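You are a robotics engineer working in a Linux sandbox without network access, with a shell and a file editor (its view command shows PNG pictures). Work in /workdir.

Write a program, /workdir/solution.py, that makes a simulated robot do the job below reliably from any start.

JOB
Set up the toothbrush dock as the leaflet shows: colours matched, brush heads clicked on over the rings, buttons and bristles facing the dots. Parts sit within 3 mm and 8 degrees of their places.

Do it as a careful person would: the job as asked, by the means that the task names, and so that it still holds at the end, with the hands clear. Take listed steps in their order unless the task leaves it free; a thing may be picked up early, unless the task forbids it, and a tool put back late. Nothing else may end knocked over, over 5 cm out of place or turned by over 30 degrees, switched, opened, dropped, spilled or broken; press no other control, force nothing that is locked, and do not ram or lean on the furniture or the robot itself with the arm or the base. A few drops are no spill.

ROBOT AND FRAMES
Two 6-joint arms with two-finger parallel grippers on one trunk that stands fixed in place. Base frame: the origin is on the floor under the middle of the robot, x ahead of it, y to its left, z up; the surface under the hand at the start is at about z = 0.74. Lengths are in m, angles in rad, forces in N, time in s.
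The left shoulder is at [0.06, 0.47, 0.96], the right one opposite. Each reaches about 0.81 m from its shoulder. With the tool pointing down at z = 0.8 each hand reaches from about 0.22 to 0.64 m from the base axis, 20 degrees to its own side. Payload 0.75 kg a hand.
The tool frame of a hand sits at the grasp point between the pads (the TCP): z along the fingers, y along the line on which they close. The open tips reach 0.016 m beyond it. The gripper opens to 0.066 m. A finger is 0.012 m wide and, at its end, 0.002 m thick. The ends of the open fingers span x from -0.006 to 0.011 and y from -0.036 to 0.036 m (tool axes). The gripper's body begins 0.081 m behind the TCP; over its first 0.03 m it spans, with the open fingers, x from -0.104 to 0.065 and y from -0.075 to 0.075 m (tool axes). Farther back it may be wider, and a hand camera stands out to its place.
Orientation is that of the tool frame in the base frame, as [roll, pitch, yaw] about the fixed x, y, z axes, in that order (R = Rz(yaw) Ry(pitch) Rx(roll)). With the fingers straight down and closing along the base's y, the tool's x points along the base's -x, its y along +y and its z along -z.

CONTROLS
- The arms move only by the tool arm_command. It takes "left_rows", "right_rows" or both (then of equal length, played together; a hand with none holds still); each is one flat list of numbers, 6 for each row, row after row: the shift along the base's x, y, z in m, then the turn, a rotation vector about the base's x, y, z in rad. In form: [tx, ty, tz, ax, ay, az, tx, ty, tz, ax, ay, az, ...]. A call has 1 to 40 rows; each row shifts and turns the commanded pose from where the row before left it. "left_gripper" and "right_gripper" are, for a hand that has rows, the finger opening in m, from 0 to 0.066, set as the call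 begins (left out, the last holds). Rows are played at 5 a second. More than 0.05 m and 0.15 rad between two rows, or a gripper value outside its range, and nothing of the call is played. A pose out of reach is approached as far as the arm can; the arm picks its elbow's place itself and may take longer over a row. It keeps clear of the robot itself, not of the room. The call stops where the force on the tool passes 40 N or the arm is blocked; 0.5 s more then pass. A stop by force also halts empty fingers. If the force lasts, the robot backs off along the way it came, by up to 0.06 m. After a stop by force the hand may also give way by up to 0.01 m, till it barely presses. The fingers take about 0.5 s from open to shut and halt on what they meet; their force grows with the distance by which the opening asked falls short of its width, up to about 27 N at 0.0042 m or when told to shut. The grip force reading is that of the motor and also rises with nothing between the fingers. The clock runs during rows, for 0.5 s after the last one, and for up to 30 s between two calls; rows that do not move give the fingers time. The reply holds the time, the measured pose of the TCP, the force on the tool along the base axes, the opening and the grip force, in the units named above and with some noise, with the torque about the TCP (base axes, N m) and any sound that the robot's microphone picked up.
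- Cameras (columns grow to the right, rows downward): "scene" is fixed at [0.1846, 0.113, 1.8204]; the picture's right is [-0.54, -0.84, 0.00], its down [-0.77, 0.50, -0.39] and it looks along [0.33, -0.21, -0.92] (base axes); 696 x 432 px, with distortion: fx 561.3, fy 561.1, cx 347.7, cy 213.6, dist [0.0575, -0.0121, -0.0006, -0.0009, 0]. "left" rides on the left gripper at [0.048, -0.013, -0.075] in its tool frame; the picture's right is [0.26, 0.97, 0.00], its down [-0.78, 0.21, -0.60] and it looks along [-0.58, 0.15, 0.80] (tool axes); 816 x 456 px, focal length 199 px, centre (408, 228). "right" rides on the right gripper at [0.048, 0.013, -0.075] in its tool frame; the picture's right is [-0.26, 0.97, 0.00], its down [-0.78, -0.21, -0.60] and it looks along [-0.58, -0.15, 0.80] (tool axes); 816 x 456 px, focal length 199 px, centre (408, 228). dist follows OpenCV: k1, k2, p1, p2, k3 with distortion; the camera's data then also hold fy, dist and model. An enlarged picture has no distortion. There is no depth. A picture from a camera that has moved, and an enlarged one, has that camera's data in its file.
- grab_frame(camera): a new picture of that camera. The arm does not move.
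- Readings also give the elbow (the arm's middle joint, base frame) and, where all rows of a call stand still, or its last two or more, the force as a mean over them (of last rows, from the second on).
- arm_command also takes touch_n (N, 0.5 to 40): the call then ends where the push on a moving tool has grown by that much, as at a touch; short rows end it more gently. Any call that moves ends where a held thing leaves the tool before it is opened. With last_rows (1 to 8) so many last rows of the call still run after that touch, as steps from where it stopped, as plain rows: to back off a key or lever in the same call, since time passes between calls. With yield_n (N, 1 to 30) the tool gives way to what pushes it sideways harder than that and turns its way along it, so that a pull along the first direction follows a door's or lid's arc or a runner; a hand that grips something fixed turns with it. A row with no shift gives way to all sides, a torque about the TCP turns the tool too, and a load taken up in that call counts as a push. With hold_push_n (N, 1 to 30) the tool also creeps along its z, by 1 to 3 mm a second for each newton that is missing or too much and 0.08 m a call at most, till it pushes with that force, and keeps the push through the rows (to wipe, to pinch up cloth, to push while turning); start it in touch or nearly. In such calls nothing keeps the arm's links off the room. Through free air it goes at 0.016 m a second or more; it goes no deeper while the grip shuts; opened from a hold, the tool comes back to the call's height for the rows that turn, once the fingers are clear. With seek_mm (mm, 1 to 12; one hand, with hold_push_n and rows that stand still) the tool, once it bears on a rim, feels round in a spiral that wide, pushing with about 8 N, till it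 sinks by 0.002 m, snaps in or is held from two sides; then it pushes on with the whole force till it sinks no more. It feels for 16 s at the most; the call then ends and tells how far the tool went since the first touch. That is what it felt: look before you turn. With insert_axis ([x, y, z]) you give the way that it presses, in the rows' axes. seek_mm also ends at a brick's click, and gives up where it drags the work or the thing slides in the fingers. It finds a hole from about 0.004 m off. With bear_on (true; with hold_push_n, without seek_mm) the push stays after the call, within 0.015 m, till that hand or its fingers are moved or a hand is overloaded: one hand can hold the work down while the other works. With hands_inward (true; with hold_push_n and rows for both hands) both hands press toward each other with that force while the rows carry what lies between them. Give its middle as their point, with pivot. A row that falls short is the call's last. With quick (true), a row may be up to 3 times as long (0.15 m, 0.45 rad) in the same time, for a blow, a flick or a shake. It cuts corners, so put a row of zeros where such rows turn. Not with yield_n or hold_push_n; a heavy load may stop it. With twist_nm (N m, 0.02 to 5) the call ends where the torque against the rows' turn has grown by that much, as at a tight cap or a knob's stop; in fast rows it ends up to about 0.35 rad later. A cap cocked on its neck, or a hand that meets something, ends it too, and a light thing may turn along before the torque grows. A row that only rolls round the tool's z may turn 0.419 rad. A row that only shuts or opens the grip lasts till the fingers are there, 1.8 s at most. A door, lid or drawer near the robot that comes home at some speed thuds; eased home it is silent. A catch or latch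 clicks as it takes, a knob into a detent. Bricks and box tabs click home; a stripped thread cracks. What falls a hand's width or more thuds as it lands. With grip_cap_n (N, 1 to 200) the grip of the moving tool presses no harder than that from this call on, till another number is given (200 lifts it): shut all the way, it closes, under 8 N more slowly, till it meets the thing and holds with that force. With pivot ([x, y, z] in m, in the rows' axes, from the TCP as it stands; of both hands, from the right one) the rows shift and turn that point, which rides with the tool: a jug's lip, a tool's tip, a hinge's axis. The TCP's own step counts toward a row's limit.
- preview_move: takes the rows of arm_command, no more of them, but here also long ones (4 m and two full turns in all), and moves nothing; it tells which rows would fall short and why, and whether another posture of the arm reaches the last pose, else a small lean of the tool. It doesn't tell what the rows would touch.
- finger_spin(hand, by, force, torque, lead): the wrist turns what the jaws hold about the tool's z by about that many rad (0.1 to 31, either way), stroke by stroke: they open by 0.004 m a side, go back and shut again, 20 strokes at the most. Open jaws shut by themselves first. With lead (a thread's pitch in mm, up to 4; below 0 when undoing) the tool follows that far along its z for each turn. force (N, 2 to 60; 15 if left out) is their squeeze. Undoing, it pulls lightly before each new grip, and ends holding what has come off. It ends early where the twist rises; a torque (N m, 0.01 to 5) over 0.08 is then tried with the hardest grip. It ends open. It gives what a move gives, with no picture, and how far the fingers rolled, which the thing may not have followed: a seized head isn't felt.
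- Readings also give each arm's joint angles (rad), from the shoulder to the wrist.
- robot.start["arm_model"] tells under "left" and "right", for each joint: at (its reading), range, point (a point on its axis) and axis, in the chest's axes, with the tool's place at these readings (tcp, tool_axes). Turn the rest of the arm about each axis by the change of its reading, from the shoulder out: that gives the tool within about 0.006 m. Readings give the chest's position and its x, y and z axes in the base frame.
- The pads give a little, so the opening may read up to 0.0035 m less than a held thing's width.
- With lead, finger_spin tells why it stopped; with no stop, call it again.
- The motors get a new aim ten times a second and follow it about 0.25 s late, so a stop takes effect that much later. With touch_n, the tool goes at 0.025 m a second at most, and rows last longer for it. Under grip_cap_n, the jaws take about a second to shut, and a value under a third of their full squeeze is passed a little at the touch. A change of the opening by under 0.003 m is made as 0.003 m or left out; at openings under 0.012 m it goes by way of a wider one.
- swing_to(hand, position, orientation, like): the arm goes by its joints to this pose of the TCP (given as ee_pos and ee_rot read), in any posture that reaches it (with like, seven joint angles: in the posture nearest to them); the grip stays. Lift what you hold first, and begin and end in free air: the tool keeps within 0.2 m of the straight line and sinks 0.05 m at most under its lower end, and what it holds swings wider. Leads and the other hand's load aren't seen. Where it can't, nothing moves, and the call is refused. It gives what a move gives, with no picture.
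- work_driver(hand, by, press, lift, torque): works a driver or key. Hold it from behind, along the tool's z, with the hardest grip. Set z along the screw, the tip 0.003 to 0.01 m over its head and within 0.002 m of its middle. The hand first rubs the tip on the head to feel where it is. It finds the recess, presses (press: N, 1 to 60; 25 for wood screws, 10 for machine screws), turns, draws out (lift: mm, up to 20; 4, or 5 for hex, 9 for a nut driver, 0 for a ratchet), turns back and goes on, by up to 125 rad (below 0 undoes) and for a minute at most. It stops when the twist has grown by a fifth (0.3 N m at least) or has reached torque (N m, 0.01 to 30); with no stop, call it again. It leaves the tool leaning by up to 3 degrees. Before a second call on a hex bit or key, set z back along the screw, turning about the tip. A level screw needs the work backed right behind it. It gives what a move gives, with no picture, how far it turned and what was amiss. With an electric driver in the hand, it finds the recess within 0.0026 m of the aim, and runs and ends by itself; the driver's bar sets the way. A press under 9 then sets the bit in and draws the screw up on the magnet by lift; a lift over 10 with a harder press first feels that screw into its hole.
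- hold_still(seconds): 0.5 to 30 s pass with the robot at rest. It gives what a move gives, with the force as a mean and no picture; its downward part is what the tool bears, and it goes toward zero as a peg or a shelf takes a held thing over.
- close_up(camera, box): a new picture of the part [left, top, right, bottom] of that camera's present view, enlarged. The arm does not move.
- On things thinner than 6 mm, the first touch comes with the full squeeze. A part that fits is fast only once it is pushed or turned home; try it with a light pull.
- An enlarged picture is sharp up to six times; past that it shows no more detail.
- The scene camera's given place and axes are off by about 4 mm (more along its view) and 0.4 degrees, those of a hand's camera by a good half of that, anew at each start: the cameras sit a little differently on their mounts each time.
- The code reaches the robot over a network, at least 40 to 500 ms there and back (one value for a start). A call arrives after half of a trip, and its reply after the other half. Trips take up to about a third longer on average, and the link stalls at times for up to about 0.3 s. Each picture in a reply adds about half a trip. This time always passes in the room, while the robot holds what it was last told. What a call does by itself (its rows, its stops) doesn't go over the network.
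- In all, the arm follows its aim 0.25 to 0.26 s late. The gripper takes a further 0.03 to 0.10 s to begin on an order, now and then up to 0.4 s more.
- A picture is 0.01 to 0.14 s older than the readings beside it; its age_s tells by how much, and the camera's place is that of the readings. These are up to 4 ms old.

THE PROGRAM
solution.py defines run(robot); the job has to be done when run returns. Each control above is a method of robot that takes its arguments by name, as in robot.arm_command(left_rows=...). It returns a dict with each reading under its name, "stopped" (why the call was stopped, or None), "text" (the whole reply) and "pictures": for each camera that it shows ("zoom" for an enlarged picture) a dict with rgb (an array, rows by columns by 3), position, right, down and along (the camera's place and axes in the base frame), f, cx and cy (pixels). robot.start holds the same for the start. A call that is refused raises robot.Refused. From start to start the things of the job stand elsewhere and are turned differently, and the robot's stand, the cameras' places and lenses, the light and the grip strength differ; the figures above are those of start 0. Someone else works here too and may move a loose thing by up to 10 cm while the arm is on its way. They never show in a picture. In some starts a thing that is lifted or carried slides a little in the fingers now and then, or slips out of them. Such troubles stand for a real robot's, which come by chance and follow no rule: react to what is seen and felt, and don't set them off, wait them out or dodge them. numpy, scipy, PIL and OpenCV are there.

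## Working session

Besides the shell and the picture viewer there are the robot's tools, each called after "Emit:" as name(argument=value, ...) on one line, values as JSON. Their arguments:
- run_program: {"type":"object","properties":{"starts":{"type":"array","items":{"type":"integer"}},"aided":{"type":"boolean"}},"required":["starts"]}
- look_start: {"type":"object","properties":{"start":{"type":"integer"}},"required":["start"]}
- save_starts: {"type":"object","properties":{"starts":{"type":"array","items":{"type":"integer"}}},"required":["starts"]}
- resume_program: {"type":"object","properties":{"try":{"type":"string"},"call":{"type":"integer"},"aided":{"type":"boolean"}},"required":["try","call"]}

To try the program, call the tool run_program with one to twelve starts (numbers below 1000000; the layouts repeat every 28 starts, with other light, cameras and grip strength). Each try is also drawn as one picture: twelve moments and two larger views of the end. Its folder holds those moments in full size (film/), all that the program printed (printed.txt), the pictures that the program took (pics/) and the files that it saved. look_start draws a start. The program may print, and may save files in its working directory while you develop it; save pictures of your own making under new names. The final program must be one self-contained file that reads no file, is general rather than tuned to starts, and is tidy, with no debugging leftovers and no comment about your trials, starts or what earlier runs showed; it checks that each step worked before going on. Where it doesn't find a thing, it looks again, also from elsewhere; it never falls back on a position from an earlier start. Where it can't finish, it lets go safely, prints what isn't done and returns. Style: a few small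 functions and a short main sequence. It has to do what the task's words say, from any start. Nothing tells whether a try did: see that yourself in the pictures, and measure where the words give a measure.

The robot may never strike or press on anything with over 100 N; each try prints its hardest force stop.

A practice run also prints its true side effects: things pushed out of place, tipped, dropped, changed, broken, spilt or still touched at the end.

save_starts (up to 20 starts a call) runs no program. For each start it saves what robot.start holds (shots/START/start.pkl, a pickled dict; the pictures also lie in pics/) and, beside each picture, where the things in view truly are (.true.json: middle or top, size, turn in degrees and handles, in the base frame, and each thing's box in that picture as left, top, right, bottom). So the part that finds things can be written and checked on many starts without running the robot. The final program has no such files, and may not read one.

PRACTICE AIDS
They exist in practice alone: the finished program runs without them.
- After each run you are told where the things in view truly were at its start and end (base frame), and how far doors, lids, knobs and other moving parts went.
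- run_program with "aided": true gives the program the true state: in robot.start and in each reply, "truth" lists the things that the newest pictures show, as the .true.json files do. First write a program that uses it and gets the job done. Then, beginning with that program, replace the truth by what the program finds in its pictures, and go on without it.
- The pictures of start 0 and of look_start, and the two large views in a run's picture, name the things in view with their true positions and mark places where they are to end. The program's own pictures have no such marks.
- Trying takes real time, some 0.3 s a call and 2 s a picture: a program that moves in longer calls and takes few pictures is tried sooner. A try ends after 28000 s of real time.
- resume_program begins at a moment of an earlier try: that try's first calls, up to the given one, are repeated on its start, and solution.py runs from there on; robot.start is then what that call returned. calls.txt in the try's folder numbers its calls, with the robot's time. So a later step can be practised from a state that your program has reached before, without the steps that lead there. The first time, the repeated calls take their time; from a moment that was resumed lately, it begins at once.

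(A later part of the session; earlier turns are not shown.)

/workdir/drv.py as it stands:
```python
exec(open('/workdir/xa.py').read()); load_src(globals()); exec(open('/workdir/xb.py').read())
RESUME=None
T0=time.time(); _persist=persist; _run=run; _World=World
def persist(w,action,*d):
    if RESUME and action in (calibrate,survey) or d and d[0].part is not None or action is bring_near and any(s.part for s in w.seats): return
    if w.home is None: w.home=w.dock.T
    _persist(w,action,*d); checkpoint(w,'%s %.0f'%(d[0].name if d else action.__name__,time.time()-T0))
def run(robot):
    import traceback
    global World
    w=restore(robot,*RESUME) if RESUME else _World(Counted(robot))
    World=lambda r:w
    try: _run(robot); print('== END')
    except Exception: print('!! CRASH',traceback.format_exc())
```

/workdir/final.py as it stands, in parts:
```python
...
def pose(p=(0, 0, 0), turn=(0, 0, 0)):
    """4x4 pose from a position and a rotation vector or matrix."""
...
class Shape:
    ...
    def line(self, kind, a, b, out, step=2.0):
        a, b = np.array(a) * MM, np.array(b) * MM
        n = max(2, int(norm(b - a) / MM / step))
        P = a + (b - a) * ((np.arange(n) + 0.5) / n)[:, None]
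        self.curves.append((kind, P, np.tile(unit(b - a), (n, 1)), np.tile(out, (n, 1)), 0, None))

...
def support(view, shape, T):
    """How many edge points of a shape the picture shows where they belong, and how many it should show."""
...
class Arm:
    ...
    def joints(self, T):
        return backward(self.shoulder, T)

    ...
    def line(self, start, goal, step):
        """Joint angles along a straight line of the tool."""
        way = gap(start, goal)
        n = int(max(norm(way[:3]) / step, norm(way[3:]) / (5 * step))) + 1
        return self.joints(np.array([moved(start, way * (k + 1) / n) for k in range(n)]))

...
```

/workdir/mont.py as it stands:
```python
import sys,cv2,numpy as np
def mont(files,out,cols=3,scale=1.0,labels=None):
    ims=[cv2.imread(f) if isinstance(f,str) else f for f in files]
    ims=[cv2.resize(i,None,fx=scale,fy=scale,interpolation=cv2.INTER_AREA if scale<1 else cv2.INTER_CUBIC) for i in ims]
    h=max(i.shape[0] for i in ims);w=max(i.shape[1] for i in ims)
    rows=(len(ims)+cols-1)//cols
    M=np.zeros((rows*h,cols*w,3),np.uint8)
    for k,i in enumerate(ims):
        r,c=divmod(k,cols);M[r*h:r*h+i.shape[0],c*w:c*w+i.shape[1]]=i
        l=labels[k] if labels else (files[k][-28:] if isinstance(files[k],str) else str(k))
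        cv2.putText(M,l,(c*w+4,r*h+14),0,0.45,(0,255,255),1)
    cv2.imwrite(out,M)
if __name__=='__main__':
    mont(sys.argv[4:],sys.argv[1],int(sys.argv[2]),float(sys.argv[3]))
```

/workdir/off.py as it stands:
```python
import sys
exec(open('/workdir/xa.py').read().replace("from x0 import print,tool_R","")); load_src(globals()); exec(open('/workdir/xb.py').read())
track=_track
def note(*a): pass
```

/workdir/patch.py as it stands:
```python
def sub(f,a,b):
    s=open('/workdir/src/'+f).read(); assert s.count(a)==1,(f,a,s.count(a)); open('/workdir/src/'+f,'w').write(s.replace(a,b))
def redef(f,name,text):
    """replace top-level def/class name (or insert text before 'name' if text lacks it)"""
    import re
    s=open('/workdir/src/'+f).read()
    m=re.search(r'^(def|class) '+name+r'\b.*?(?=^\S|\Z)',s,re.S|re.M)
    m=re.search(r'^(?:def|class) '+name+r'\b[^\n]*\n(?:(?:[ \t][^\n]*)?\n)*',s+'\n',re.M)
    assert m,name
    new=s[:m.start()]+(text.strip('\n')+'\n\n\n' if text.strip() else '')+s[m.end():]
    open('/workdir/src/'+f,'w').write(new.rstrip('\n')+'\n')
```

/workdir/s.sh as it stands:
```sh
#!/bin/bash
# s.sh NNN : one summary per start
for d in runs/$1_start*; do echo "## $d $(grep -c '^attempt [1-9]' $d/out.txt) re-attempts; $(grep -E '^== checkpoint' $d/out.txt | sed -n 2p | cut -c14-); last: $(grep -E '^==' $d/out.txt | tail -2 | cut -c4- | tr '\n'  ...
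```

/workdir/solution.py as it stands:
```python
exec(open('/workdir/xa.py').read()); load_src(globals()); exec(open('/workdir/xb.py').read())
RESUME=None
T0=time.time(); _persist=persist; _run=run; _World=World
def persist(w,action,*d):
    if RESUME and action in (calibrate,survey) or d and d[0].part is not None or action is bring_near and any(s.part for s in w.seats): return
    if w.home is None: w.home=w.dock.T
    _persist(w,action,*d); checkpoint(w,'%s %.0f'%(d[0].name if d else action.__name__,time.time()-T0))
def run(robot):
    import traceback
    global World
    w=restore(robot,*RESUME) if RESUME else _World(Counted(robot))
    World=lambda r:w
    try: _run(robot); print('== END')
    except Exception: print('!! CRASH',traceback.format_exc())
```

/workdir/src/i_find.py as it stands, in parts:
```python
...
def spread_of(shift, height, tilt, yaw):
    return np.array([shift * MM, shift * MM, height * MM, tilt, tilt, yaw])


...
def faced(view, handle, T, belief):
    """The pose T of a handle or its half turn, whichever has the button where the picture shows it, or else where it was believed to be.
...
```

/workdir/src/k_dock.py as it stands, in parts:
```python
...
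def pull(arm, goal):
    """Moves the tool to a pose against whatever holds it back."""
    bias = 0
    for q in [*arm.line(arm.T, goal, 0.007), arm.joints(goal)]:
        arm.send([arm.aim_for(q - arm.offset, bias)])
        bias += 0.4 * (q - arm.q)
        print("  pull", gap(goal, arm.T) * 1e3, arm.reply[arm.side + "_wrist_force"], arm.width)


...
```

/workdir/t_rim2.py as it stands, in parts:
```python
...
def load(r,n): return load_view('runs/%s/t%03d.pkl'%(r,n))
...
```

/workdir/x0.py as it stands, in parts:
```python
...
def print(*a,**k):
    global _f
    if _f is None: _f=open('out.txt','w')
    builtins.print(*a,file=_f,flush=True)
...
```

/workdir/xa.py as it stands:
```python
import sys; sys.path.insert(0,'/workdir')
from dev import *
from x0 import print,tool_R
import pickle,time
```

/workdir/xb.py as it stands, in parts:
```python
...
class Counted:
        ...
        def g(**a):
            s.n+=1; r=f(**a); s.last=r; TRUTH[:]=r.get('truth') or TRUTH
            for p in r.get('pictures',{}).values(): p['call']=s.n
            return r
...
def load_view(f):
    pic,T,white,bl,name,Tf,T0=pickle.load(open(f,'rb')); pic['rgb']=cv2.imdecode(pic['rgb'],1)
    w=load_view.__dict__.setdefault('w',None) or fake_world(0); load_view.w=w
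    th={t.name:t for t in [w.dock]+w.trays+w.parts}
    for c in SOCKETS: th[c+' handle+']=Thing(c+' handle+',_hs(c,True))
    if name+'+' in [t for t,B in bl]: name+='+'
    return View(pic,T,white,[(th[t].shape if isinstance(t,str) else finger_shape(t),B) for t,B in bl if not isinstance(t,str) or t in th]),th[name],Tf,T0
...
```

```bash
cd /workdir && for s in 46 54; do awk '/>> drag/{f=1} /checkpoint .* bring/{print; exit} f' runs/034_start$s/out.txt | cut -c1-175; done; cat src/g_plan.py
```

```text
>> drag 1000.0277777777778 5.521080789308497 left [ 2.  6. 22.] [ -28.8  -17.7    0.    -0.     0.  -261.8] lean 40
  t036 c86 dock 0.83 [ 0.1  0.9 -0.5  3.9 -1.3  0.2] z2.5 TRUE [ 9.5 -3.1  1. ] dyaw -0.2 tilt 0
  pull [ 30.5  18.   -0.8   1.5  -0.6 256.9] [3.9, -5.6, 3.2] 0.0302
  pull [ 28.5  18.2  -0.5  -3.6  -8.7 217.4] [8.4, -6.6, 0.5] 0.0302
  pull [ 25.8  17.8  -0.6  -0.8  -0.4 189.5] [10.1, -6.9, -0.8] 0.0302
  pull [ 22.   16.8  -0.9   3.1   0.  154.5] [9.0, -3.4, 0.9] 0.0306
  pull [ 17.8  13.9  -1.3   4.8  -2.5 116.2] [7.8, 0.8, 0.2] 0.0306
  pull [11.3  9.3 -1.5  6.4 -1.6 73.2] [9.2, -0.7, 0.1] 0.0306
  pull [ 4.3  4.3 -1.7  6.8  0.5 33.9] [7.7, -1.7, -0.2] 0.031
  pull [-1.1 -0.3 -1.7  5.5  2.3 -3.8] [7.7, -3.2, -0.7] 0.0306
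  pull [-2.  -0.8 -1.9  4.5  1.4 -8.4] [8.5, -3.3, -1.5] 0.0306
  t037 c104 dock OK 734/816/560 col 0.83 z2.1 at [498.2  15.4 739.5] yaw -13 tilt 0 lead 652 TRUE [ 9.8 -2.3  1. ] dyaw -0.1 tilt 0
== checkpoint 104 bring_near 210
>> drag 1000.0277777777778 2.7753785774557915 left [ 2.  6. 22.] [ -28.9  -18.2    0.     0.     0.  -261.8] lean 30
  t041 c102 dock 0.76 [0.5 1.2 0.  6.2 0.1 3.3] z2.5 TRUE [-8.3 -6.5  0.5] dyaw -0.4 tilt 0
  pull [ 30.4  19.6  -0.8   1.2   1.7 253.1] [3.2, -2.7, 3.6] 0.0302
  pull [ 30.2  19.8  -0.7  -6.5  -2.  224.1] [6.4, -3.7, -0.4] 0.0304
  pull [ 26.9  19.2  -0.9   0.2  -5.3 184.9] [9.9, -4.5, -0.3] 0.0307
  pull [ 20.9  16.3  -1.1  12.3   0.7 143.4] [7.7, -2.5, 0.7] 0.0309
  pull [ 16.2  12.9  -1.7   9.6  -1.5 106.8] [8.2, -1.1, 0.1] 0.0311
  pull [ 9.7  7.8 -2.4 10.2  4.6 66.9] [7.7, -1.0, 0.1] 0.0311
  pull [ 3.7  3.  -2.6  7.6  4.7 29.7] [7.1, -1.1, -1.1] 0.0311
  pull [-1.6 -0.5 -2.9  3.7 -0.  -5.9] [5.1, -2.1, 0.1] 0.0311
  pull [ -4.1  -2.6  -3.3   5.6   2.1 -17.4] [6.6, -3.8, -0.8] 0.0311
  t042 c120 dock OK 611/814/560 col 0.64 z2.1 at [467.9  36.6 739.8] yaw -14 tilt 0 lead 408 TRUE [-7.9 -4.5  0.7] dyaw 0.4 tilt 0
== checkpoint 120 bring_near 258


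# ---------------------------------------------------------------- planning

LEANS = np.array([-20, 0, 15, 30, 40, 50, 62, 75, 90]) * DEG
TURNS = np.arange(24) * 15 * DEG
BACK_OFF, LIFT, HOVER = 0.045, 0.03, 0.008
NO_WAY, DETOUR = 1e3, 9


def downward(azimuth, lean):
    """Orientation of a tool that points down, leaning toward an azimuth, its camera on the lower side."""
    return about(2, azimuth) @ about(1, -np.asarray(lean)) @ np.diag([-1.0, 1, -1])


class Grasps:
    """The ways to hold a part: tool poses in its frame (kinds x turns about its axis), with widths and costs.

    If the part is being held, the last kind is that hold."""

    def __init__(self, part):
        kinds = []
        for height, width, depth, turns, cost in part.grips:
            pad = np.array([3.5, 0, 15.5 - depth]) * MM
            for lean in LEANS:
                R = downward(0, lean)
                tips = (np.array([[-1.9, 0, 15.5], [8.1, 0, 15.5]]) * MM - pad) @ R[2]
                allowed = np.isin(np.arange(0, 360, 15), turns)
                kinds.append((pose(max(height * MM, 0.9 * MM - tips.min()) * UP - R @ pad, R), width * MM,
                              np.where(allowed, cost + 1.5 * (lean < 10 * DEG), NO_WAY)))
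        if isinstance(part.carrier, Arm):
            kinds.append((inv(part.place), part.carrier.width + 1.5 * MM, np.zeros(len(TURNS))))
        first, self.widths, self.costs = map(np.array, zip(*kinds))
        self.poses = np.array([pose(turn=UP * turn) for turn in TURNS]) @ first[:, None]
        for k in range(len(part.grips) * len(LEANS)):
            behind_pads = np.array([ball for ball in hand_balls(self.widths[k]) if ball[2] < -5 * MM])
            gaps = part.shape.distance(np.array([apply(G, behind_pads[:, :3]) for G in self.poses[k]])) - behind_pads[:, 3]
            self.costs[k] += NO_WAY * (gaps.min(1) < 0)
        for failed in part.failed:
            self.costs += 4 * (norm((self.poses - failed)[..., :3, :3].reshape(self.costs.shape + (9,))) < 0.6)


def wrists(tools):
    return tools[..., :3, 3] - HAND * tools[..., :3, 2]


def strain(arm, tools):
    """A cost that grows as the arm nears the end of its reach, of a joint's range, or a straight wrist."""
    q, stretch = backward(arm.shoulder, tools), norm(wrists(tools) - arm.shoulder)
    spare = np.minimum(q - JOINT_LOW, JOINT_HIGH - q)[..., [0, 1, 3, 4, 5]].min(-1)
    cost = (np.maximum(stretch - 0.575, 0) / 0.012) ** 2 + (np.maximum(0.45 - spare, 0) / 0.25) ** 2
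    return np.where((stretch > 0.598) | (spare < 0.1), NO_WAY, cost + 0.3 * q[..., 3] ** 2)


def spheres(arm, tools, balls):
    """Middles and radii of the balls that ride on these tool poses, with those of the forearm."""
    P = np.einsum("...ij,nj->...ni", tools[..., :3, :3], balls[:, :3]) + tools[..., None, :3, 3]
    q = backward(arm.shoulder, tools)
    along = (about(2, q[..., 0]) @ about(1, q[..., 1] + q[..., 2] - np.pi / 2))[..., None, :, 0]
    forearm = wrists(tools)[..., None, :] - along * np.array([0.05, 0.1, 0.16, 0.22])[:, None]
    return np.concatenate([P, forearm], -2), np.r_[balls[:, 3], [0.04] * 4]


def clearance(P, radii, obstacles, enough=0.03):
    """The least gap between spheres and (shape, pose) obstacles."""
    least = np.full(P.shape[:-1], enough)
    for shape, T in obstacles:
        B = np.array(shape.blocks)
        low, high = np.c_[B[:, :2] - B[:, 2:4], B[:, 5]].min(0), np.c_[B[:, :2] + B[:, 2:4], B[:, 6]].max(0)
        local = apply(inv(T), P)
        near = (np.abs(local - (low + high) / 2) - (high - low) / 2).max(-1) < enough + radii
        least[near] = np.minimum(least[near], shape.distance(local[near]) - np.broadcast_to(radii, near.shape)[near])
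    return least.min(-1)


def rate(world, arm, part, grasps, T, lift, quick=False):
    """For each grasp of a part at pose T: the cost of taking or leaving it there, and the best opening."""
    G = grasps.poses
    tools = T @ G
    cost = np.max([strain(arm, x) for x in (tools, pose(UP * lift) @ tools, tools @ pose(-UP * BACK_OFF))], 0)
    cost += np.where(np.abs(tools[..., 2, 1]) > 0.72, NO_WAY, (tools[..., 2, 1] / 0.2) ** 2)
    foot = np.einsum("...ji,...j->...i", G[..., :3, :3], -G[..., :3, 3]) - arm.mount[:3, 3]
    cost += (np.maximum(np.arctan2(foot[..., 0], foot[..., 2]) / DEG - 3, 0) / 5) ** 2
    cost += ((np.arccos(np.clip(-tools[..., 2, 2], -1, 1)) - 25 * DEG) / (30 * DEG)) ** 2
    opening = np.zeros(cost.shape)
    others = world.obstacles(skip=part)
    for width in () if quick else set(grasps.widths):
        ok = (cost < NO_WAY) & (grasps.widths == width)[:, None]
        if not ok.any():
            continue
        way_in = np.array([tools[ok] @ pose(-UP * d) for d in np.linspace(0, BACK_OFF, 5)])
        way_up = np.array([pose(UP * d) @ tools[ok] for d in np.linspace(0, lift, 3)])
        held = clearance(*spheres(arm, way_up, hand_balls(width)), others).min(0)
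        openings = np.minimum(width + np.array([20, 13, 8]) * MM, OPEN)
        gaps = []
        for wide in openings:
            P, radii = spheres(arm, way_in, hand_balls(wide))
            gaps.append(np.minimum(clearance(P, radii, others + [(part.shape, T)]).min(0), held))
        room = np.max(gaps, 0)
        low = (P[0, ..., 2] - radii).min(-1) < min(apply(T, part.shape.points())[:, 2].min(), TABLE + DOCK_FLOOR) - 0.5 * MM
        cost[ok] += NO_WAY * (low | (room < -1.5 * MM)) + (np.maximum(9 * MM - room, 0) / (3.5 * MM)) ** 2
        cost[ok] += np.maximum(1.5 * MM - room, 0) / (0.05 * MM)
        cost[ok] += (world.unseen(P, radii).max(0) / 0.012) ** 2
        opening[ok] = openings[np.argmax(gaps, 0)]
    return cost, opening


def push_cost(arm, tools):
    """Where a part is pressed on, the wrist should bear little of that and the elbow should be well bent."""
    q = backward(arm.shoulder, tools)
    forearm = (about(2, q[..., 0]) @ about(1, q[..., 1] + q[..., 2] - np.pi / 2))[..., 0]
    torque = np.cross(tools[..., :3, 2], UP)
    stretched = np.maximum(norm(wrists(tools) - arm.shoulder) - 0.55, 0)
    return ((torque * forearm).sum(-1) / 0.5) ** 2 + (norm(torque) / 0.6) ** 2 + (stretched / 0.025) ** 2


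def joined(take, leave):
    """The summed costs of all grasps, for each turn that the part makes between the two (turn x kind x turn)."""
    steps = np.arange(len(TURNS))
    return take + np.moveaxis(leave[..., (steps[:, None] + steps) % len(TURNS)], -2, 0)


class Move:
    """The cheapest of some carries by one arm, to a seat or to a spot on the way."""

    def __init__(self, arm, part, seat, grasps, costs, take, leave):
        turn, kind, at = np.unravel_index(costs.argmin(), costs.shape)
        self.cost, self.arm, self.part, self.seat = costs.min(), arm, part, seat
        self.grasp, self.width, self.turn = grasps.poses[kind, at], grasps.widths[kind], pose(turn=UP * TURNS[turn])
        self.take_opening, self.leave_opening = take[kind, at], leave[kind, (at + turn) % len(TURNS)]

    @property
    def goal(self):
        return self.seat.T @ self.turn


def carries(world, seat, part):
    """Yields the best carries straight to the seat, then a list of those to free spots from which it can be reached."""
    grasps = Grasps(part)
    takes, leaves = {}, {}
    for arm in world.arms:
        if isinstance(part.carrier, Arm):
            cost = np.full(grasps.costs.shape, NO_WAY)
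            cost[-1, 0] *= arm is not part.carrier
            takes[arm] = cost, cost
        else:
            cost, opening = rate(world, arm, part, grasps, part.T, LIFT)
            takes[arm] = cost + grasps.costs, opening
        cost, opening = rate(world, arm, part, grasps, shifted(seat.T, UP * 4 * MM), seat.depth + HOVER)
        leaves[arm] = cost + (part.kind == "head") * push_cost(arm, seat.T @ grasps.poses), opening
    yield [Move(arm, part, seat, grasps, joined(takes[arm][0], leaves[arm][0])[:1 if part.keyed else None], takes[arm][1], leaves[arm][1])
           for arm in world.arms]

    def by_way_of(spot, quick):
        rests = {arm: rate(world, arm, part, grasps, spot.T, HOVER, quick) for arm in world.arms}
        onward = np.min([joined(leaves[arm][0] + grasps.costs, rests[arm][0]).min((1, 2)) for arm in world.arms], 0)
        onward = DETOUR + (onward[:, None, None] if part.keyed else onward.min())
        return min((Move(arm, part, spot, grasps, joined(takes[arm][0], rests[arm][0]) + onward, takes[arm][1], rests[arm][1])
                    for arm in world.arms), key=lambda move: move.cost)

    spots = sorted(world.free_spots(part), key=lambda spot: by_way_of(spot, True).cost)
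    yield [by_way_of(spot, False) for spot in spots[:15:3]]


def on_shaft(world, part):
    """Whether this is a head that sits on a shaft, so that lifting it would take the handle along."""
    steps = [gap(seat.T, part.T) for seat in world.seats if part.kind == "head" and part in seat.parts and seat.base.carrier]
    return any(norm(step[:2]) < 6 * MM and step[2] < 13 * MM for step in steps)


def plan(world, seat, parts):
    """The best carry of one of these parts toward a seat."""
    offers = [carries(world, seat, part) for part in parts]
    moves = [move for offer in offers for move in next(offer)]
    if min(move.cost for move in moves) > DETOUR + 3 and not on_shaft(world, parts[0]):
        moves += [move for offer in offers for move in next(offer)]
    return min(moves, key=lambda move: move.cost)
```

```bash
cd /workdir && python3 - <<'E'
from patch import sub,redef
sub('k_dock.py','for q in [*arm.line(arm.T, goal, 0.007), arm.joints(goal)]:','for q in arm.line(arm.T, goal, 0.007):')
E
python3 build.py; cp drv.py solution.py
```

```text
unused local proposals score
1845 lines; longest 150
```

Emit:
run_program(starts=[39,47,48,50,52,53], aided=true)

```text
start 39: the program ran to its end; ended at 1344 s after 874 calls; force stops 0; side effects: none; picture: runs/035_start39/film.png
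truly, at the start (base frame, m): toothbrush dock middle [0.389, -0.06, 0.761], turned 53.0 degrees; teal toothbrush handle middle [0.437, 0.286, 0.82], turned -89.0 degrees; teal marker ring middle [0.388, -0.505, 0.744], turned 6.0 degrees; pink toothbrush handle middle [0.509, 0.177, 0.82], turned -89.0 degrees; pink marker ring middle [0.515, -0.428, 0.749], turned -159.0 degrees; blue toothbrush handle middle [0.439, 0.176, 0.82], turned -89.0 degrees; blue marker ring middle [0.413, -0.254, 0.744], turned -109.0 degrees; yellow toothbrush handle middle [0.507, 0.287, 0.82], turned -89.0 degrees; yellow marker ring middle [0.509, -0.46, 0.749], turned 108.0 degrees; rinse beaker middle [0.553, -0.339, 0.786], turned -163.0 degrees; sand timer middle [0.395, 0.239, 0.785], turned -33.0 degrees; brush head middle [0.457, -0.303, 0.785], turned -89.0 degrees; brush head middle [0.458, -0.347, 0.785], turned -89.0 degrees; brush head middle [0.459, -0.391, 0.785], turned -89.0 degrees; brush head middle [0.46, -0.435, 0.785], turned -89.0 degrees; brush head tray middle [0.455, -0.37, 0.749], turned -89.0 degrees
truly, at the end (base frame, m): toothbrush dock middle [0.389, -0.06, 0.761], turned 53.0 degrees; teal toothbrush handle middle [0.333, -0.125, 0.837], turned 53.0 degrees; teal marker ring middle [0.333, -0.125, 0.891], turned -45.0 degrees; pink toothbrush handle middle [0.359, -0.09, 0.837], turned 51.0 degrees; pink marker ring middle [0.359, -0.089, 0.891], turned 149.0 degrees; blue toothbrush handle middle [0.385, -0.055, 0.837], turned 54.0 degrees; blue marker ring middle [0.385, -0.054, 0.891], turned 15.0 degrees; yellow toothbrush handle middle [0.412, -0.019, 0.837], turned 54.0 degrees; yellow marker ring middle [0.412, -0.019, 0.891], turned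 130.0 degrees; rinse beaker middle [0.455, 0.029, 0.803], turned -131.0 degrees; sand timer middle [0.309, -0.157, 0.802], turned 93.0 degrees; brush head middle [0.413, -0.02, 0.935], turned 54.0 degrees; brush head middle [0.387, -0.056, 0.935], turned 53.0 degrees; brush head middle [0.361, -0.09, 0.935], turned 76.0 degrees; brush head middle [0.335, -0.126, 0.935], turned 50.0 degrees; brush head tray middle [0.458, -0.369, 0.749], turned -89.0 degrees

start 47: the program ran to its end; ended at 1178 s after 764 calls; force stops 0; side effects: none; picture: runs/035_start47/film.png
truly, at the start (base frame, m): toothbrush dock middle [0.542, -0.062, 0.761], turned -75.0 degrees; teal toothbrush handle middle [0.52, 0.27, 0.82], turned -90.0 degrees; teal marker ring middle [0.34, -0.402, 0.744], turned 170.0 degrees; pink toothbrush handle middle [0.59, 0.16, 0.82], turned -90.0 degrees; pink marker ring middle [0.529, -0.555, 0.744], turned -53.0 degrees; blue toothbrush handle middle [0.52, 0.16, 0.82], turned -90.0 degrees; blue marker ring middle [0.376, -0.159, 0.744], turned -156.0 degrees; yellow toothbrush handle middle [0.59, 0.27, 0.82], turned -90.0 degrees; yellow marker ring middle [0.399, -0.547, 0.744], turned -41.0 degrees; rinse beaker middle [0.618, -0.364, 0.786], turned 1.0 degrees; sand timer middle [0.4, 0.24, 0.785], turned 25.0 degrees; brush head middle [0.532, -0.345, 0.785], turned -91.0 degrees; brush head middle [0.531, -0.389, 0.785], turned -91.0 degrees; brush head middle [0.53, -0.433, 0.785], turned -91.0 degrees; brush head middle [0.529, -0.477, 0.785], turned -91.0 degrees; brush head tray middle [0.528, -0.411, 0.749], turned -91.0 degrees
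truly, at the end (base frame, m): toothbrush dock middle [0.543, -0.062, 0.761], turned -75.0 degrees; teal toothbrush handle middle [0.527, 0.023, 0.837], turned -75.0 degrees; teal marker ring middle [0.527, 0.023, 0.891], turned -55.0 degrees; pink toothbrush handle middle [0.538, -0.02, 0.837], turned -75.0 degrees; pink marker ring middle [0.538, -0.02, 0.891], turned -83.0 degrees; blue toothbrush handle middle [0.549, -0.062, 0.837], turned -75.0 degrees; blue marker ring middle [0.549, -0.062, 0.891], turned -51.0 degrees; yellow toothbrush handle middle [0.56, -0.105, 0.837], turned -76.0 degrees; yellow marker ring middle [0.56, -0.105, 0.891], turned 138.0 degrees; rinse beaker middle [0.571, -0.168, 0.803], turned 26.0 degrees; sand timer middle [0.517, 0.062, 0.802], turned 129.0 degrees; brush head middle [0.558, -0.105, 0.935], turned -74.0 degrees; brush head middle [0.547, -0.063, 0.935], turned -73.0 degrees; brush head middle [0.536, -0.02, 0.935], turned -74.0 degrees; brush head middle [0.524, 0.022, 0.936], turned -73.0 degrees; brush head tray middle [0.53, -0.41, 0.749], turned -92.0 degrees

start 48: the program ran to its end; ended at 1236 s after 738 calls; force stops 0; side effects: none; picture: runs/035_start48/film.png
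truly, at the start (base frame, m): toothbrush dock middle [0.559, -0.125, 0.761], turned 125.0 degrees; teal toothbrush handle middle [0.466, 0.277, 0.82], turned -91.0 degrees; teal marker ring middle [0.349, -0.368, 0.744], turned 143.0 degrees; pink toothbrush handle middle [0.533, 0.166, 0.82], turned -91.0 degrees; pink marker ring middle [0.562, -0.471, 0.749], turned -104.0 degrees; blue toothbrush handle middle [0.463, 0.167, 0.82], turned -91.0 degrees; blue marker ring middle [0.383, -0.278, 0.744], turned -135.0 degrees; yellow toothbrush handle middle [0.536, 0.276, 0.82], turned -91.0 degrees; yellow marker ring middle [0.63, -0.479, 0.749], turned 177.0 degrees; rinse beaker middle [0.687, -0.425, 0.781], turned 8.0 degrees; sand timer middle [0.404, 0.076, 0.78], turned -119.0 degrees; brush head middle [0.518, -0.349, 0.785], turned -90.0 degrees; brush head middle [0.518, -0.393, 0.785], turned -90.0 degrees; brush head middle [0.518, -0.437, 0.785], turned -90.0 degrees; brush head middle [0.518, -0.481, 0.785], turned -90.0 degrees; brush head tray middle [0.515, -0.415, 0.749], turned -90.0 degrees
truly, at the end (base frame, m): toothbrush dock middle [0.559, -0.125, 0.761], turned 125.0 degrees; teal toothbrush handle middle [0.603, -0.199, 0.837], turned 125.0 degrees; teal marker ring middle [0.603, -0.199, 0.891], turned 24.0 degrees; pink toothbrush handle middle [0.578, -0.163, 0.837], turned 125.0 degrees; pink marker ring middle [0.578, -0.163, 0.891], turned 142.0 degrees; blue toothbrush handle middle [0.552, -0.127, 0.837], turned 125.0 degrees; blue marker ring middle [0.552, -0.127, 0.891], turned -9.0 degrees; yellow toothbrush handle middle [0.527, -0.091, 0.837], turned 125.0 degrees; yellow marker ring middle [0.527, -0.091, 0.891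], turned -149.0 degrees; rinse beaker middle [0.495, -0.035, 0.803], turned 11.0 degrees; sand timer middle [0.626, -0.232, 0.802], turned -87.0 degrees; brush head middle [0.554, -0.126, 0.935], turned 126.0 degrees; brush head middle [0.529, -0.09, 0.935], turned 124.0 degrees; brush head middle [0.58, -0.162, 0.935], turned 124.0 degrees; brush head middle [0.605, -0.198, 0.935], turned 126.0 degrees; brush head tray middle [0.516, -0.416, 0.749], turned -91.0 degrees

start 50: the program ran to its end; ended at 1070 s after 710 calls; force stops 0; side effects: none; picture: runs/035_start50/film.png
truly, at the start (base frame, m): toothbrush dock middle [0.456, -0.014, 0.761], turned -5.0 degrees; teal toothbrush handle middle [0.464, 0.333, 0.82], turned -87.0 degrees; teal marker ring middle [0.607, -0.504, 0.744], turned 71.0 degrees; pink toothbrush handle middle [0.539, 0.227, 0.82], turned -87.0 degrees; pink marker ring middle [0.417, -0.496, 0.744], turned 118.0 degrees; blue toothbrush handle middle [0.469, 0.223, 0.82], turned -87.0 degrees; blue marker ring middle [0.518, -0.295, 0.749], turned 54.0 degrees; yellow toothbrush handle middle [0.534, 0.336, 0.82], turned -87.0 degrees; yellow marker ring middle [0.295, -0.28, 0.744], turned -135.0 degrees; rinse beaker middle [0.555, -0.185, 0.781], turned 170.0 degrees; sand timer middle [0.463, 0.121, 0.78], turned -78.0 degrees; brush head middle [0.468, -0.299, 0.785], turned -90.0 degrees; brush head middle [0.468, -0.343, 0.785], turned -90.0 degrees; brush head middle [0.468, -0.387, 0.785], turned -90.0 degrees; brush head middle [0.468, -0.431, 0.785], turned -90.0 degrees; brush head tray middle [0.465, -0.365, 0.749], turned -90.0 degrees
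truly, at the end (base frame, m): toothbrush dock middle [0.456, -0.014, 0.761], turned -5.0 degrees; teal toothbrush handle middle [0.371, -0.001, 0.837], turned -6.0 degrees; teal marker ring middle [0.371, -0.001, 0.891], turned 156.0 degrees; pink toothbrush handle middle [0.415, -0.005, 0.837], turned -5.0 degrees; blue toothbrush handle middle [0.459, -0.009, 0.837], turned -5.0 degrees; blue marker ring middle [0.459, -0.008, 0.891], turned -41.0 degrees; yellow toothbrush handle middle [0.502, -0.012, 0.837], turned -5.0 degrees; yellow marker ring middle [0.502, -0.012, 0.891], turned 132.0 degrees; rinse beaker middle [0.566, -0.024, 0.803], turned -79.0 degrees; sand timer middle [0.332, 0.002, 0.802], turned 48.0 degrees; brush head middle [0.502, -0.014, 0.935], turned -5.0 degrees; brush head middle [0.459, -0.011, 0.935], turned -7.0 degrees; brush head middle [0.415, -0.007, 0.935], turned -4.0 degrees; brush head tray middle [0.473, -0.359, 0.749], turned -91.0 degrees; handle tray middle [0.461, 0.278, 0.748], turned -87.0 degrees; blue pyjama top middle [0.643, 0.579, 0.776], its own corners (two of the hem, then the upper outer ends) [[0.564, 0.575, 0.745], [0.636, 0.583, 0.745], [0.692, 0.481, 0.745], [0.588, 0.656, 0.745]], the middle of its top edge [0.727, 0.556, 0.749], 20% lying open

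start 52: the program ran to its end; ended at 1374 s after 854 calls; force stops 0; side effects: none; picture: runs/035_start52/film.png
truly, at the start (base frame, m): toothbrush dock middle [0.416, -0.093, 0.761], turned 68.0 degrees; teal toothbrush handle middle [0.507, 0.25, 0.82], turned -95.0 degrees; teal marker ring middle [0.494, -0.544, 0.744], turned -172.0 degrees; pink toothbrush handle middle [0.567, 0.135, 0.82], turned -95.0 degrees; pink marker ring middle [0.553, -0.554, 0.744], turned -85.0 degrees; blue toothbrush handle middle [0.497, 0.141, 0.82], turned -95.0 degrees; blue marker ring middle [0.377, -0.284, 0.744], turned -69.0 degrees; yellow toothbrush handle middle [0.576, 0.244, 0.82], turned -95.0 degrees; yellow marker ring middle [0.342, -0.504, 0.744], turned -139.0 degrees; rinse beaker middle [0.608, -0.414, 0.786], turned -90.0 degrees; sand timer middle [0.459, 0.283, 0.785], turned 76.0 degrees; brush head middle [0.532, -0.348, 0.785], turned -90.0 degrees; brush head middle [0.531, -0.392, 0.785], turned -90.0 degrees; brush head middle [0.531, -0.436, 0.785], turned -90.0 degrees; brush head middle [0.531, -0.48, 0.785], turned -90.0 degrees; brush head tray middle [0.528, -0.414, 0.749], turned -90.0 degrees
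truly, at the end (base frame, m): toothbrush dock middle [0.416, -0.093, 0.761], turned 68.0 degrees; teal toothbrush handle middle [0.378, -0.171, 0.837], turned 68.0 degrees; teal marker ring middle [0.378, -0.171, 0.891], turned 138.0 degrees; pink toothbrush handle middle [0.395, -0.13, 0.837], turned 69.0 degrees; pink marker ring middle [0.394, -0.13, 0.891], turned -94.0 degrees; blue toothbrush handle middle [0.411, -0.089, 0.837], turned 68.0 degrees; blue marker ring middle [0.411, -0.089, 0.891], turned 79.0 degrees; yellow toothbrush handle middle [0.428, -0.049, 0.837], turned 67.0 degrees; yellow marker ring middle [0.428, -0.048, 0.891], turned 167.0 degrees; rinse beaker middle [0.457, 0.008, 0.803], turned -12.0 degrees; sand timer middle [0.363, -0.207, 0.802], turned 53.0 degrees; brush head middle [0.43, -0.049, 0.935], turned 66.0 degrees; brush head middle [0.413, -0.09, 0.935], turned 67.0 degrees; brush head middle [0.397, -0.131, 0.935], turned 67.0 degrees; brush head middle [0.38, -0.171, 0.935], turned 64.0 degrees; brush head tray middle [0.533, -0.413, 0.749], turned -90.0 degrees

start 53: the program ran to its end; ended at 1067 s after 745 calls; force stops 0; side effects: none; picture: runs/035_start53/film.png
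truly, at the start (base frame, m): toothbrush dock middle [0.448, 0.028, 0.761], turned -1.0 degrees; teal toothbrush handle middle [0.455, 0.331, 0.82], turned -90.0 degrees; teal marker ring middle [0.301, -0.301, 0.744], turned 168.0 degrees; pink toothbrush handle middle [0.526, 0.221, 0.82], turned -90.0 degrees; pink marker ring middle [0.46, -0.509, 0.744], turned -170.0 degrees; blue toothbrush handle middle [0.456, 0.221, 0.82], turned -90.0 degrees; blue marker ring middle [0.466, -0.242, 0.744], turned -46.0 degrees; yellow toothbrush handle middle [0.525, 0.331, 0.82], turned -90.0 degrees; yellow marker ring middle [0.311, -0.345, 0.744], turned -169.0 degrees; rinse beaker middle [0.595, -0.202, 0.781], turned 159.0 degrees; sand timer middle [0.43, 0.137, 0.78], turned -31.0 degrees; brush head middle [0.468, -0.299, 0.785], turned -90.0 degrees; brush head middle [0.468, -0.343, 0.785], turned -90.0 degrees; brush head middle [0.468, -0.387, 0.785], turned -90.0 degrees; brush head middle [0.468, -0.431, 0.785], turned -90.0 degrees; brush head tray middle [0.465, -0.365, 0.749], turned -90.0 degrees
truly, at the end (base frame, m): toothbrush dock middle [0.448, 0.028, 0.761], turned -1.0 degrees; teal toothbrush handle middle [0.363, 0.035, 0.837], turned -2.0 degrees; teal marker ring middle [0.363, 0.035, 0.891], turned -58.0 degrees; pink toothbrush handle middle [0.407, 0.035, 0.837], turned -1.0 degrees; pink marker ring middle [0.406, 0.034, 0.891], turned 128.0 degrees; blue toothbrush handle middle [0.451, 0.034, 0.837], turned -3.0 degrees; blue marker ring middle [0.451, 0.034, 0.891], turned 99.0 degrees; yellow toothbrush handle middle [0.495, 0.033, 0.837], turned -1.0 degrees; yellow marker ring middle [0.494, 0.033, 0.891], turned -65.0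 degrees; rinse beaker middle [0.559, 0.026, 0.803], turned -111.0 degrees; sand timer middle [0.323, 0.035, 0.802], turned 131.0 degrees; brush head middle [0.494, 0.031, 0.935], turned -1.0 degrees; brush head middle [0.451, 0.032, 0.935], turned -2.0 degrees; brush head middle [0.406, 0.032, 0.935], turned -2.0 degrees; brush head middle [0.363, 0.033, 0.936], turned -1.0 degrees; brush head tray middle [0.466, -0.364, 0.749], turned -90.0 degrees
```

```bash
cd /workdir; ./s.sh 035 12; grep -h "^mount" runs/035_start*/out.txt | awk '{printf "%s %.2f  ", $2, $3}'; echo; awk '/>> pink brush head/{f=1} /checkpoint .* pink brush/{print; exit} f' runs/035_start39/out.txt | cut -c1-165
```

```text
## runs/035_start39 7 re-attempts;  136 survey 325; last: checkpoint 873 timer 2042 END  The dock is set up. 
      1 Trying again: the head does not sit right
## runs/035_start47 2 re-attempts;  97 survey 230; last: checkpoint 763 beaker 1814 END  The dock is set up. 
      2 Trying again: the pink handle has slid in the fingers
## runs/035_start48 0 re-attempts;  82 survey 179; last: checkpoint 737 beaker 1915 END  The dock is set up. 
## runs/035_start50 1 re-attempts;  153 survey 393; last: checkpoint 709 timer 1583 END  The dock is set up. 
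## runs/035_start52 2 re-attempts;  97 survey 243; last: checkpoint 853 timer 2116 END  The dock is set up. 
      1 Trying again: the blue ring is not where it was
## runs/035_start53 2 re-attempts;  172 survey 434; last: checkpoint 744 timer 1569 END  The dock is set up. 
left 0.99  right 0.99  left 0.95  right 1.00  left 0.98  right 0.99  left 0.98  right 0.98  left 0.99  right 1.00  left 0.92  right 0.98  
>> pink brush head right 2.6 pink brush head [ 0.7  0.7 21.6] lean 15
  t216 c642 head 0.82 [  1.5   0.9  -0.3  -9.1  -4.7 -14.7] z4.5 TRUE [-0.1  2.   0.3] dyaw 1.5 tilt 0
  t217 c644 head 0.81 [-0.  -0.2 -0.5  2.5  1.4  6.2] z2.9 TRUE [-0.1  2.4  0.8] dyaw 1.1 tilt 0
  t218 c646 head 0.84 [-0.   0.   0.5 -1.7 -1.6  0.3] z2.6 TRUE [-0.1  2.3  0.3] dyaw 1.1 tilt 0
  t219 c648 head 0.87 [-0.1  0.1  0.1 -0.1 -0.2  4.6] z2.0 TRUE [0.  2.2 0.1] dyaw 0.9 tilt 0
pick miss [2.4 1.4 2.4]
pick miss [-0.5 -0.2 -0. ]
width 12.5 14.0
  t220 c652 head 0.83 [-0.5  0.1  0.4  2.5 -0.2  6.1] z1.7 TRUE [ 0.9  1.8 -0.4] dyaw 1.1 tilt 0
  > 1.8 pink brush head
  t221 c654 head 0.82 [ 0.1  0.1  0.   0.8 -1.9 -1.4] z1.7 TRUE [ 1.6 -1.2  0.9] dyaw 1.1 tilt 1
turn [49 35 46 45 44 51 55 71 75 76 65 56 50 51 43 43 48]
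  t222 c655 head no 0/0/0 col 0.58 z3.6 at [358.5 -92.5 932.9] yaw 53 tilt 1 lead 0 TRUE [ 1.8 -2.1  0.1] dyaw 1.1 tilt 1
  t223 c656 head 0.84 [ 0.   0.  -0.   0.1 -0.3  3. ] z1.7 TRUE [ 1.9 -2.   0.3] dyaw 1.0 tilt 1
  t224 c657 pink handle 0.64 [ -0.2  -2.1   0.8 -10.8   6.2  -4.2] z3.5 TRUE [ 0.   1.1 -0.1] dyaw 0.1 tilt 0
  h 22.0 [-0.   0.6 22.6  1.1  5.  -0.1] [-0.2, 0.3, 1.3]
  t225 c660 head 0.83 [-0.  -0.  -0.  -1.3 -0.3  0.9] z1.7 TRUE [ 1.6 -1.8  0.2] dyaw 0.9 tilt 1
  t226 c661 pink handle 0.64 [-0.  -0.1 -0.1 -2.8  1.4 -3.3] z3.2 TRUE [-0.1  1.1  0. ] dyaw 0.0 tilt 0
  h 20.7 [-0.   0.  20.6  2.6  1.4 -1.2] [0.4, 0.5, 1.8]
  h 17.5 [-0.3 -0.5 17.1 -3.   5.6 -1.3] [0.7, -1.5, 2.0]
  h 14.3 [-0.3 -0.5 15.4 -3.1  4.6 -1.9] [0.5, -0.1, 2.3]
  h 11.1 [ 0.8  1.2 14.8  4.3 -0.5 -4. ] [1.8, 2.6, 10.2]
  h 7.9 [ 2.   4.6 14.7 23.6 -3.5 -7.6] [3.0, 2.4, 15.3]
  t227 c667 head 0.60 [ -0.    0.3  -0.3 -22.9   7.5   2.8] z1.7 TRUE [ 1.4 -2.2  0.6] dyaw 26.1 tilt 2
  t228 c668 pink handle 0.61 [ 0.1  0.2  0.1  0.2 -0.9 -6.5] z3.0 TRUE [-0.1  0.9 -0.1] dyaw 0.2 tilt 0
attempt 0 head [ 0.2  1.4 10.1 -9.8 12.1 -4.1]
  F 10 [ 0.5  2.   3.5  3.  -1.   2.7] [2.4, 4.6, 10.9]
  F 13 [ 0.2  1.5  3.5  3.9 -0.8  0.6] [1.1, 2.6, 11.6]
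  F 16 [-0.   0.7  3.1  2.9 -1.   0.4] [4.3, 4.2, 13.6]
  F 19 [-0.3  0.3  3.1  1.7  0.8  1.1] [3.3, 3.8, 14.6]
  F 22 [-0.7 -0.5  2.5 -0.3  0.6  1. ] [3.6, 5.7, 17.3]
  F 25 [-0.2 -1.4  2.2 -3.3 -1.6 -1.5] [1.0, 3.0, 18.3]
  F 28 [-0.4 -1.6  2.  -4.4  0.2 -0.9] [-0.4, 0.3, 18.5]
  F 31 [-0.5 -1.6  2.  -4.2  0.   3.1] [0.5, 1.7, 20.3]
  F 34 [-1.4 -1.7 -1.  -6.9  5.6  2.3] [1.1, 3.1, 18.6]
  F 37 [-0.9 -1.6 -1.7 -8.6  2.4  3.5] [1.3, 1.5, 24.6]
  F 40 [-0.7 -0.8 -1.8 -5.5  0.8  2.7] [-0.3, -0.3, 23.8]
  F 43 [-0.5 -0.6 -2.1 -3.5  1.   2.6] [1.7, 2.6, 26.1]
  F 46 [-1.  -0.6 -2.7 -3.7  2.8  3. ] [0.6, 2.2, 25.7]
  F 49 [-0.7 -1.1 -3.8 -3.6  0.8  2.1] [-1.2, 0.7, 25.9]
  t229 c686 pink handle 0.83 [ 0.2 -1.3  0.4 -2.1 -3.3 -4.2] z3.4 TRUE [-0.   2.  -0.5] dyaw -0.9 tilt 0
  t230 c687 head 0.41 [  0.2   0.6  -3.1 -43.3  -2.8   5.3] z2.8 TRUE [ 1.9 -1.3  1.7] dyaw 23.6 tilt 0
placed head pink brush head 0.41 [  0.2   0.6  -3.1 -43.3  -2.8   5.3]
Trying again: the head does not sit right
>> pink brush head right 1.7 pink brush head [-1.   1.  49.5] lean 30
  t231 c689 head 0.47 [ 2.   1.1  0.3 48.4 -3.9  4.1] z4.1 TRUE [ 0.1 -0.5  1.4] dyaw 23.3 tilt 0
  t232 c691 head 0.44 [-0.4  0.3  0.8  6.9  3.3  3.8] z3.1 TRUE [ 0.5 -0.5  0.6] dyaw 23.1 tilt 0
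  t233 c693 head 0.44 [-2.4 -0.2  0.6 -2.3  0.4  8.4] z2.9 TRUE [ 2.8 -0.5 -0. ] dyaw 22.6 tilt 0
  t234 c695 head 0.44 [-1.2 -0.2  0.6 -4.4 -2.   4. ] z2.5 TRUE [ 4.  -0.5 -0.7] dyaw 22.4 tilt 0
pick miss [-0.4  0.3  2.4]
pick miss [ 0.5 -0.3  0. ]
width 6.7 9.000000000000002
  t235 c698 head 0.62 [ 2.8  0.8 -0.9 11.6  0.5  0.3] z1.9 TRUE [ 0.9 -0.2  1.2] dyaw 22.4 tilt 0
  > 1.5 pink brush head
  F 10 [-2.2 -2.5 -1.7 -1.   8.3 -1.8] [0.2, -2.5, 0.0]
  F 13 [-2.  -2.1 -1.7 -3.1  9.3 -5.6] [-1.8, -3.6, 1.9]
  F 16 [-1.6 -1.8 -1.7 -3.   8.3 -6.6] [-1.2, -1.4, 5.8]
  F 19 [-0.6 -0.3 -1.9  1.   4.6 -3.9] [-2.4, -3.0, 7.4]
  F 22 [ 0.1  0.5 -1.9  0.8 -0.6 -1.6] [-0.2, 0.3, 11.7]
  F 25 [ 0.2  0.9 -2.   2.  -0.6  2.8] [1.6, 1.6, 16.7]
  F 28 [ 0.2  0.9 -2.   2.  -0.6  2.8] [2.4, 2.9, 19.5]
  F 31 [ 0.1  0.9 -2.1  2.  -0.6  3.8] [0.7, 1.8, 19.6]
  F 34 [-0.2  0.1 -2.1 -1.8  1.1  0.9] [1.4, 0.8, 24.0]
  F 37 [-0.7  0.6 -2.2  1.4 -0.4 -3.2] [1.5, 3.6, 25.8]
  F 40 [-0.4  0.7 -2.3 -1.3 -3.   3.6] [0.5, 0.1, 28.1]
  F 43 [-0.6  0.4 -2.4 -3.1 -1.3  4.7] [1.7, 2.2, 30.6]
  F 46 [-0.4  0.7 -2.5  1.9 -0.6  2.6] [1.9, 4.7, 33.7]
  F 49 [-0.3  0.5 -2.6  1.7 -0.6  0.6] [2.2, 5.5, 38.2]
  t236 c714 head 0.70 [ 2.4  0.9  0.2 30.3 11.2  0.3] z1.9 TRUE [-1.4 -0.3  1.4] dyaw 22.8 tilt 1
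  t237 c715 pink handle 0.62 [-1.4  3.3 -0.4 21.   5.7  0.6] z2.4 TRUE [-0.1 -0.7 -0. ] dyaw -2.2 tilt 1
  t238 c719 pink handle 0.76 [  0.1   0.1   0.2 -10.6   0.   -3.2] z2.9 TRUE [ 0.8 -0.7 -0.3] dyaw -2.0 tilt 0
  t239 c720 head 0.43 [ 2.  -0.  -2.  -2.4 -5.1 12.6] z3.1 TRUE [ 0.4 -0.7  0.8] dyaw 22.1 tilt 0
placed head pink brush head 0.43 [ 2.  -0.  -2.  -2.4 -5.1 12.6]
== checkpoint 720 pink brush head 1702
```

```bash
cd /workdir && python3 mont.py v/a.png 3 0.6 runs/035_start39/t222.jpg runs/035_start39/t227.jpg runs/035_start39/t230.jpg runs/035_start39/t233.jpg runs/035_start39/t235.jpg runs/035_start39/t239.jpg; cat > t_roll.py <<'E'
exec(open('off.py').read())
import glob,re
A=np.arange(-44,45,2)
def scan(v,th,T):
    return np.array([support(v,th.shape,fit(v,th.shape,T@pose(turn=UP*a*DEG),spread_of(1,1,0.004,1e-4),COARSE[1:])) for a in A],float)
rows=[]
part=int(sys.argv[1])
for d in sorted(glob.glob('runs/03[345]_start*'))[part::2]:
    for l in open(d+'/out.txt'):
        m=re.match(r'  t(\d+) c\d+ head no 0/0/0 .*dyaw (\S+)',l)
        if not m: continue
        v,th,T,T0=load_view(f'{d}/t{m[1]}.pkl'); v.blockers=[]
        rows.append((d,m[1],float(m[2]),scan(v,th,T)))
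pickle.dump(rows,open(f'v/roll{part}.pkl','wb'))
E
time (python3 t_roll.py 0 & python3 t_roll.py 1; wait); cat > t_roll2.py <<'E'
import pickle,numpy as np
from scipy.ndimage import gaussian_filter1d as g
np.set_printoptions(precision=1,suppress=True,linewidth=200)
A=np.arange(-44,45,2); rows=pickle.load(open('v/roll0.pkl','rb'))+pickle.load(open('v/roll1.pkl','rb'))
for name,f in (('seen',lambda s:s[:,0]),('2s-d',lambda s:2*s[:,0]-s[:,1]),('1.5s-.5d',lambda s:1.5*s[:,0]-.5*s[:,1]),('share',lambda s:100*s[:,0]/s[:,1])):
    e=np.array([A[g(f(s),1).argmax()]-dy for _,_,dy,s in rows]); mg=np.array([g(f(s),1)[np.abs(A-dy)<6].max()-g(f(s),1)[np.abs(A-dy)>10].max() for _,_,dy,s in rows])
    print(name,len(e),'rms',np.sqrt(np.mean(np.clip(e,-8,8)**2)).round(2),'worst',np.sort(np.abs(e))[-6:],'margin',np.sort(mg)[:8])
E
python3 t_roll2.py
```

```text
seen 68 rms 1.48 worst [2.6 2.6 2.9 3.2 3.4 3.6] margin [ 2.2  4.6  6.2  8.3  8.5  8.7 11.8 12. ]
2s-d 68 rms 1.7 worst [ 2.5  2.9  3.2  3.4  3.6 14.2] margin [-2.  13.8 18.2 18.4 18.4 19.5 19.7 20.9]
1.5s-.5d 68 rms 1.42 worst [2.4 2.5 2.9 3.2 3.4 3.6] margin [ 3.1  9.4 12.9 13.5 15.  15.1 15.4 16.4]
share 68 rms 1.42 worst [2.4 2.5 2.9 3.2 3.4 3.6] margin [1.4 5.6 7.6 7.8 8.3 8.3 8.6 8.8]
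real	0m27.512s
user	0m50.160s
sys	0m0.332s
```

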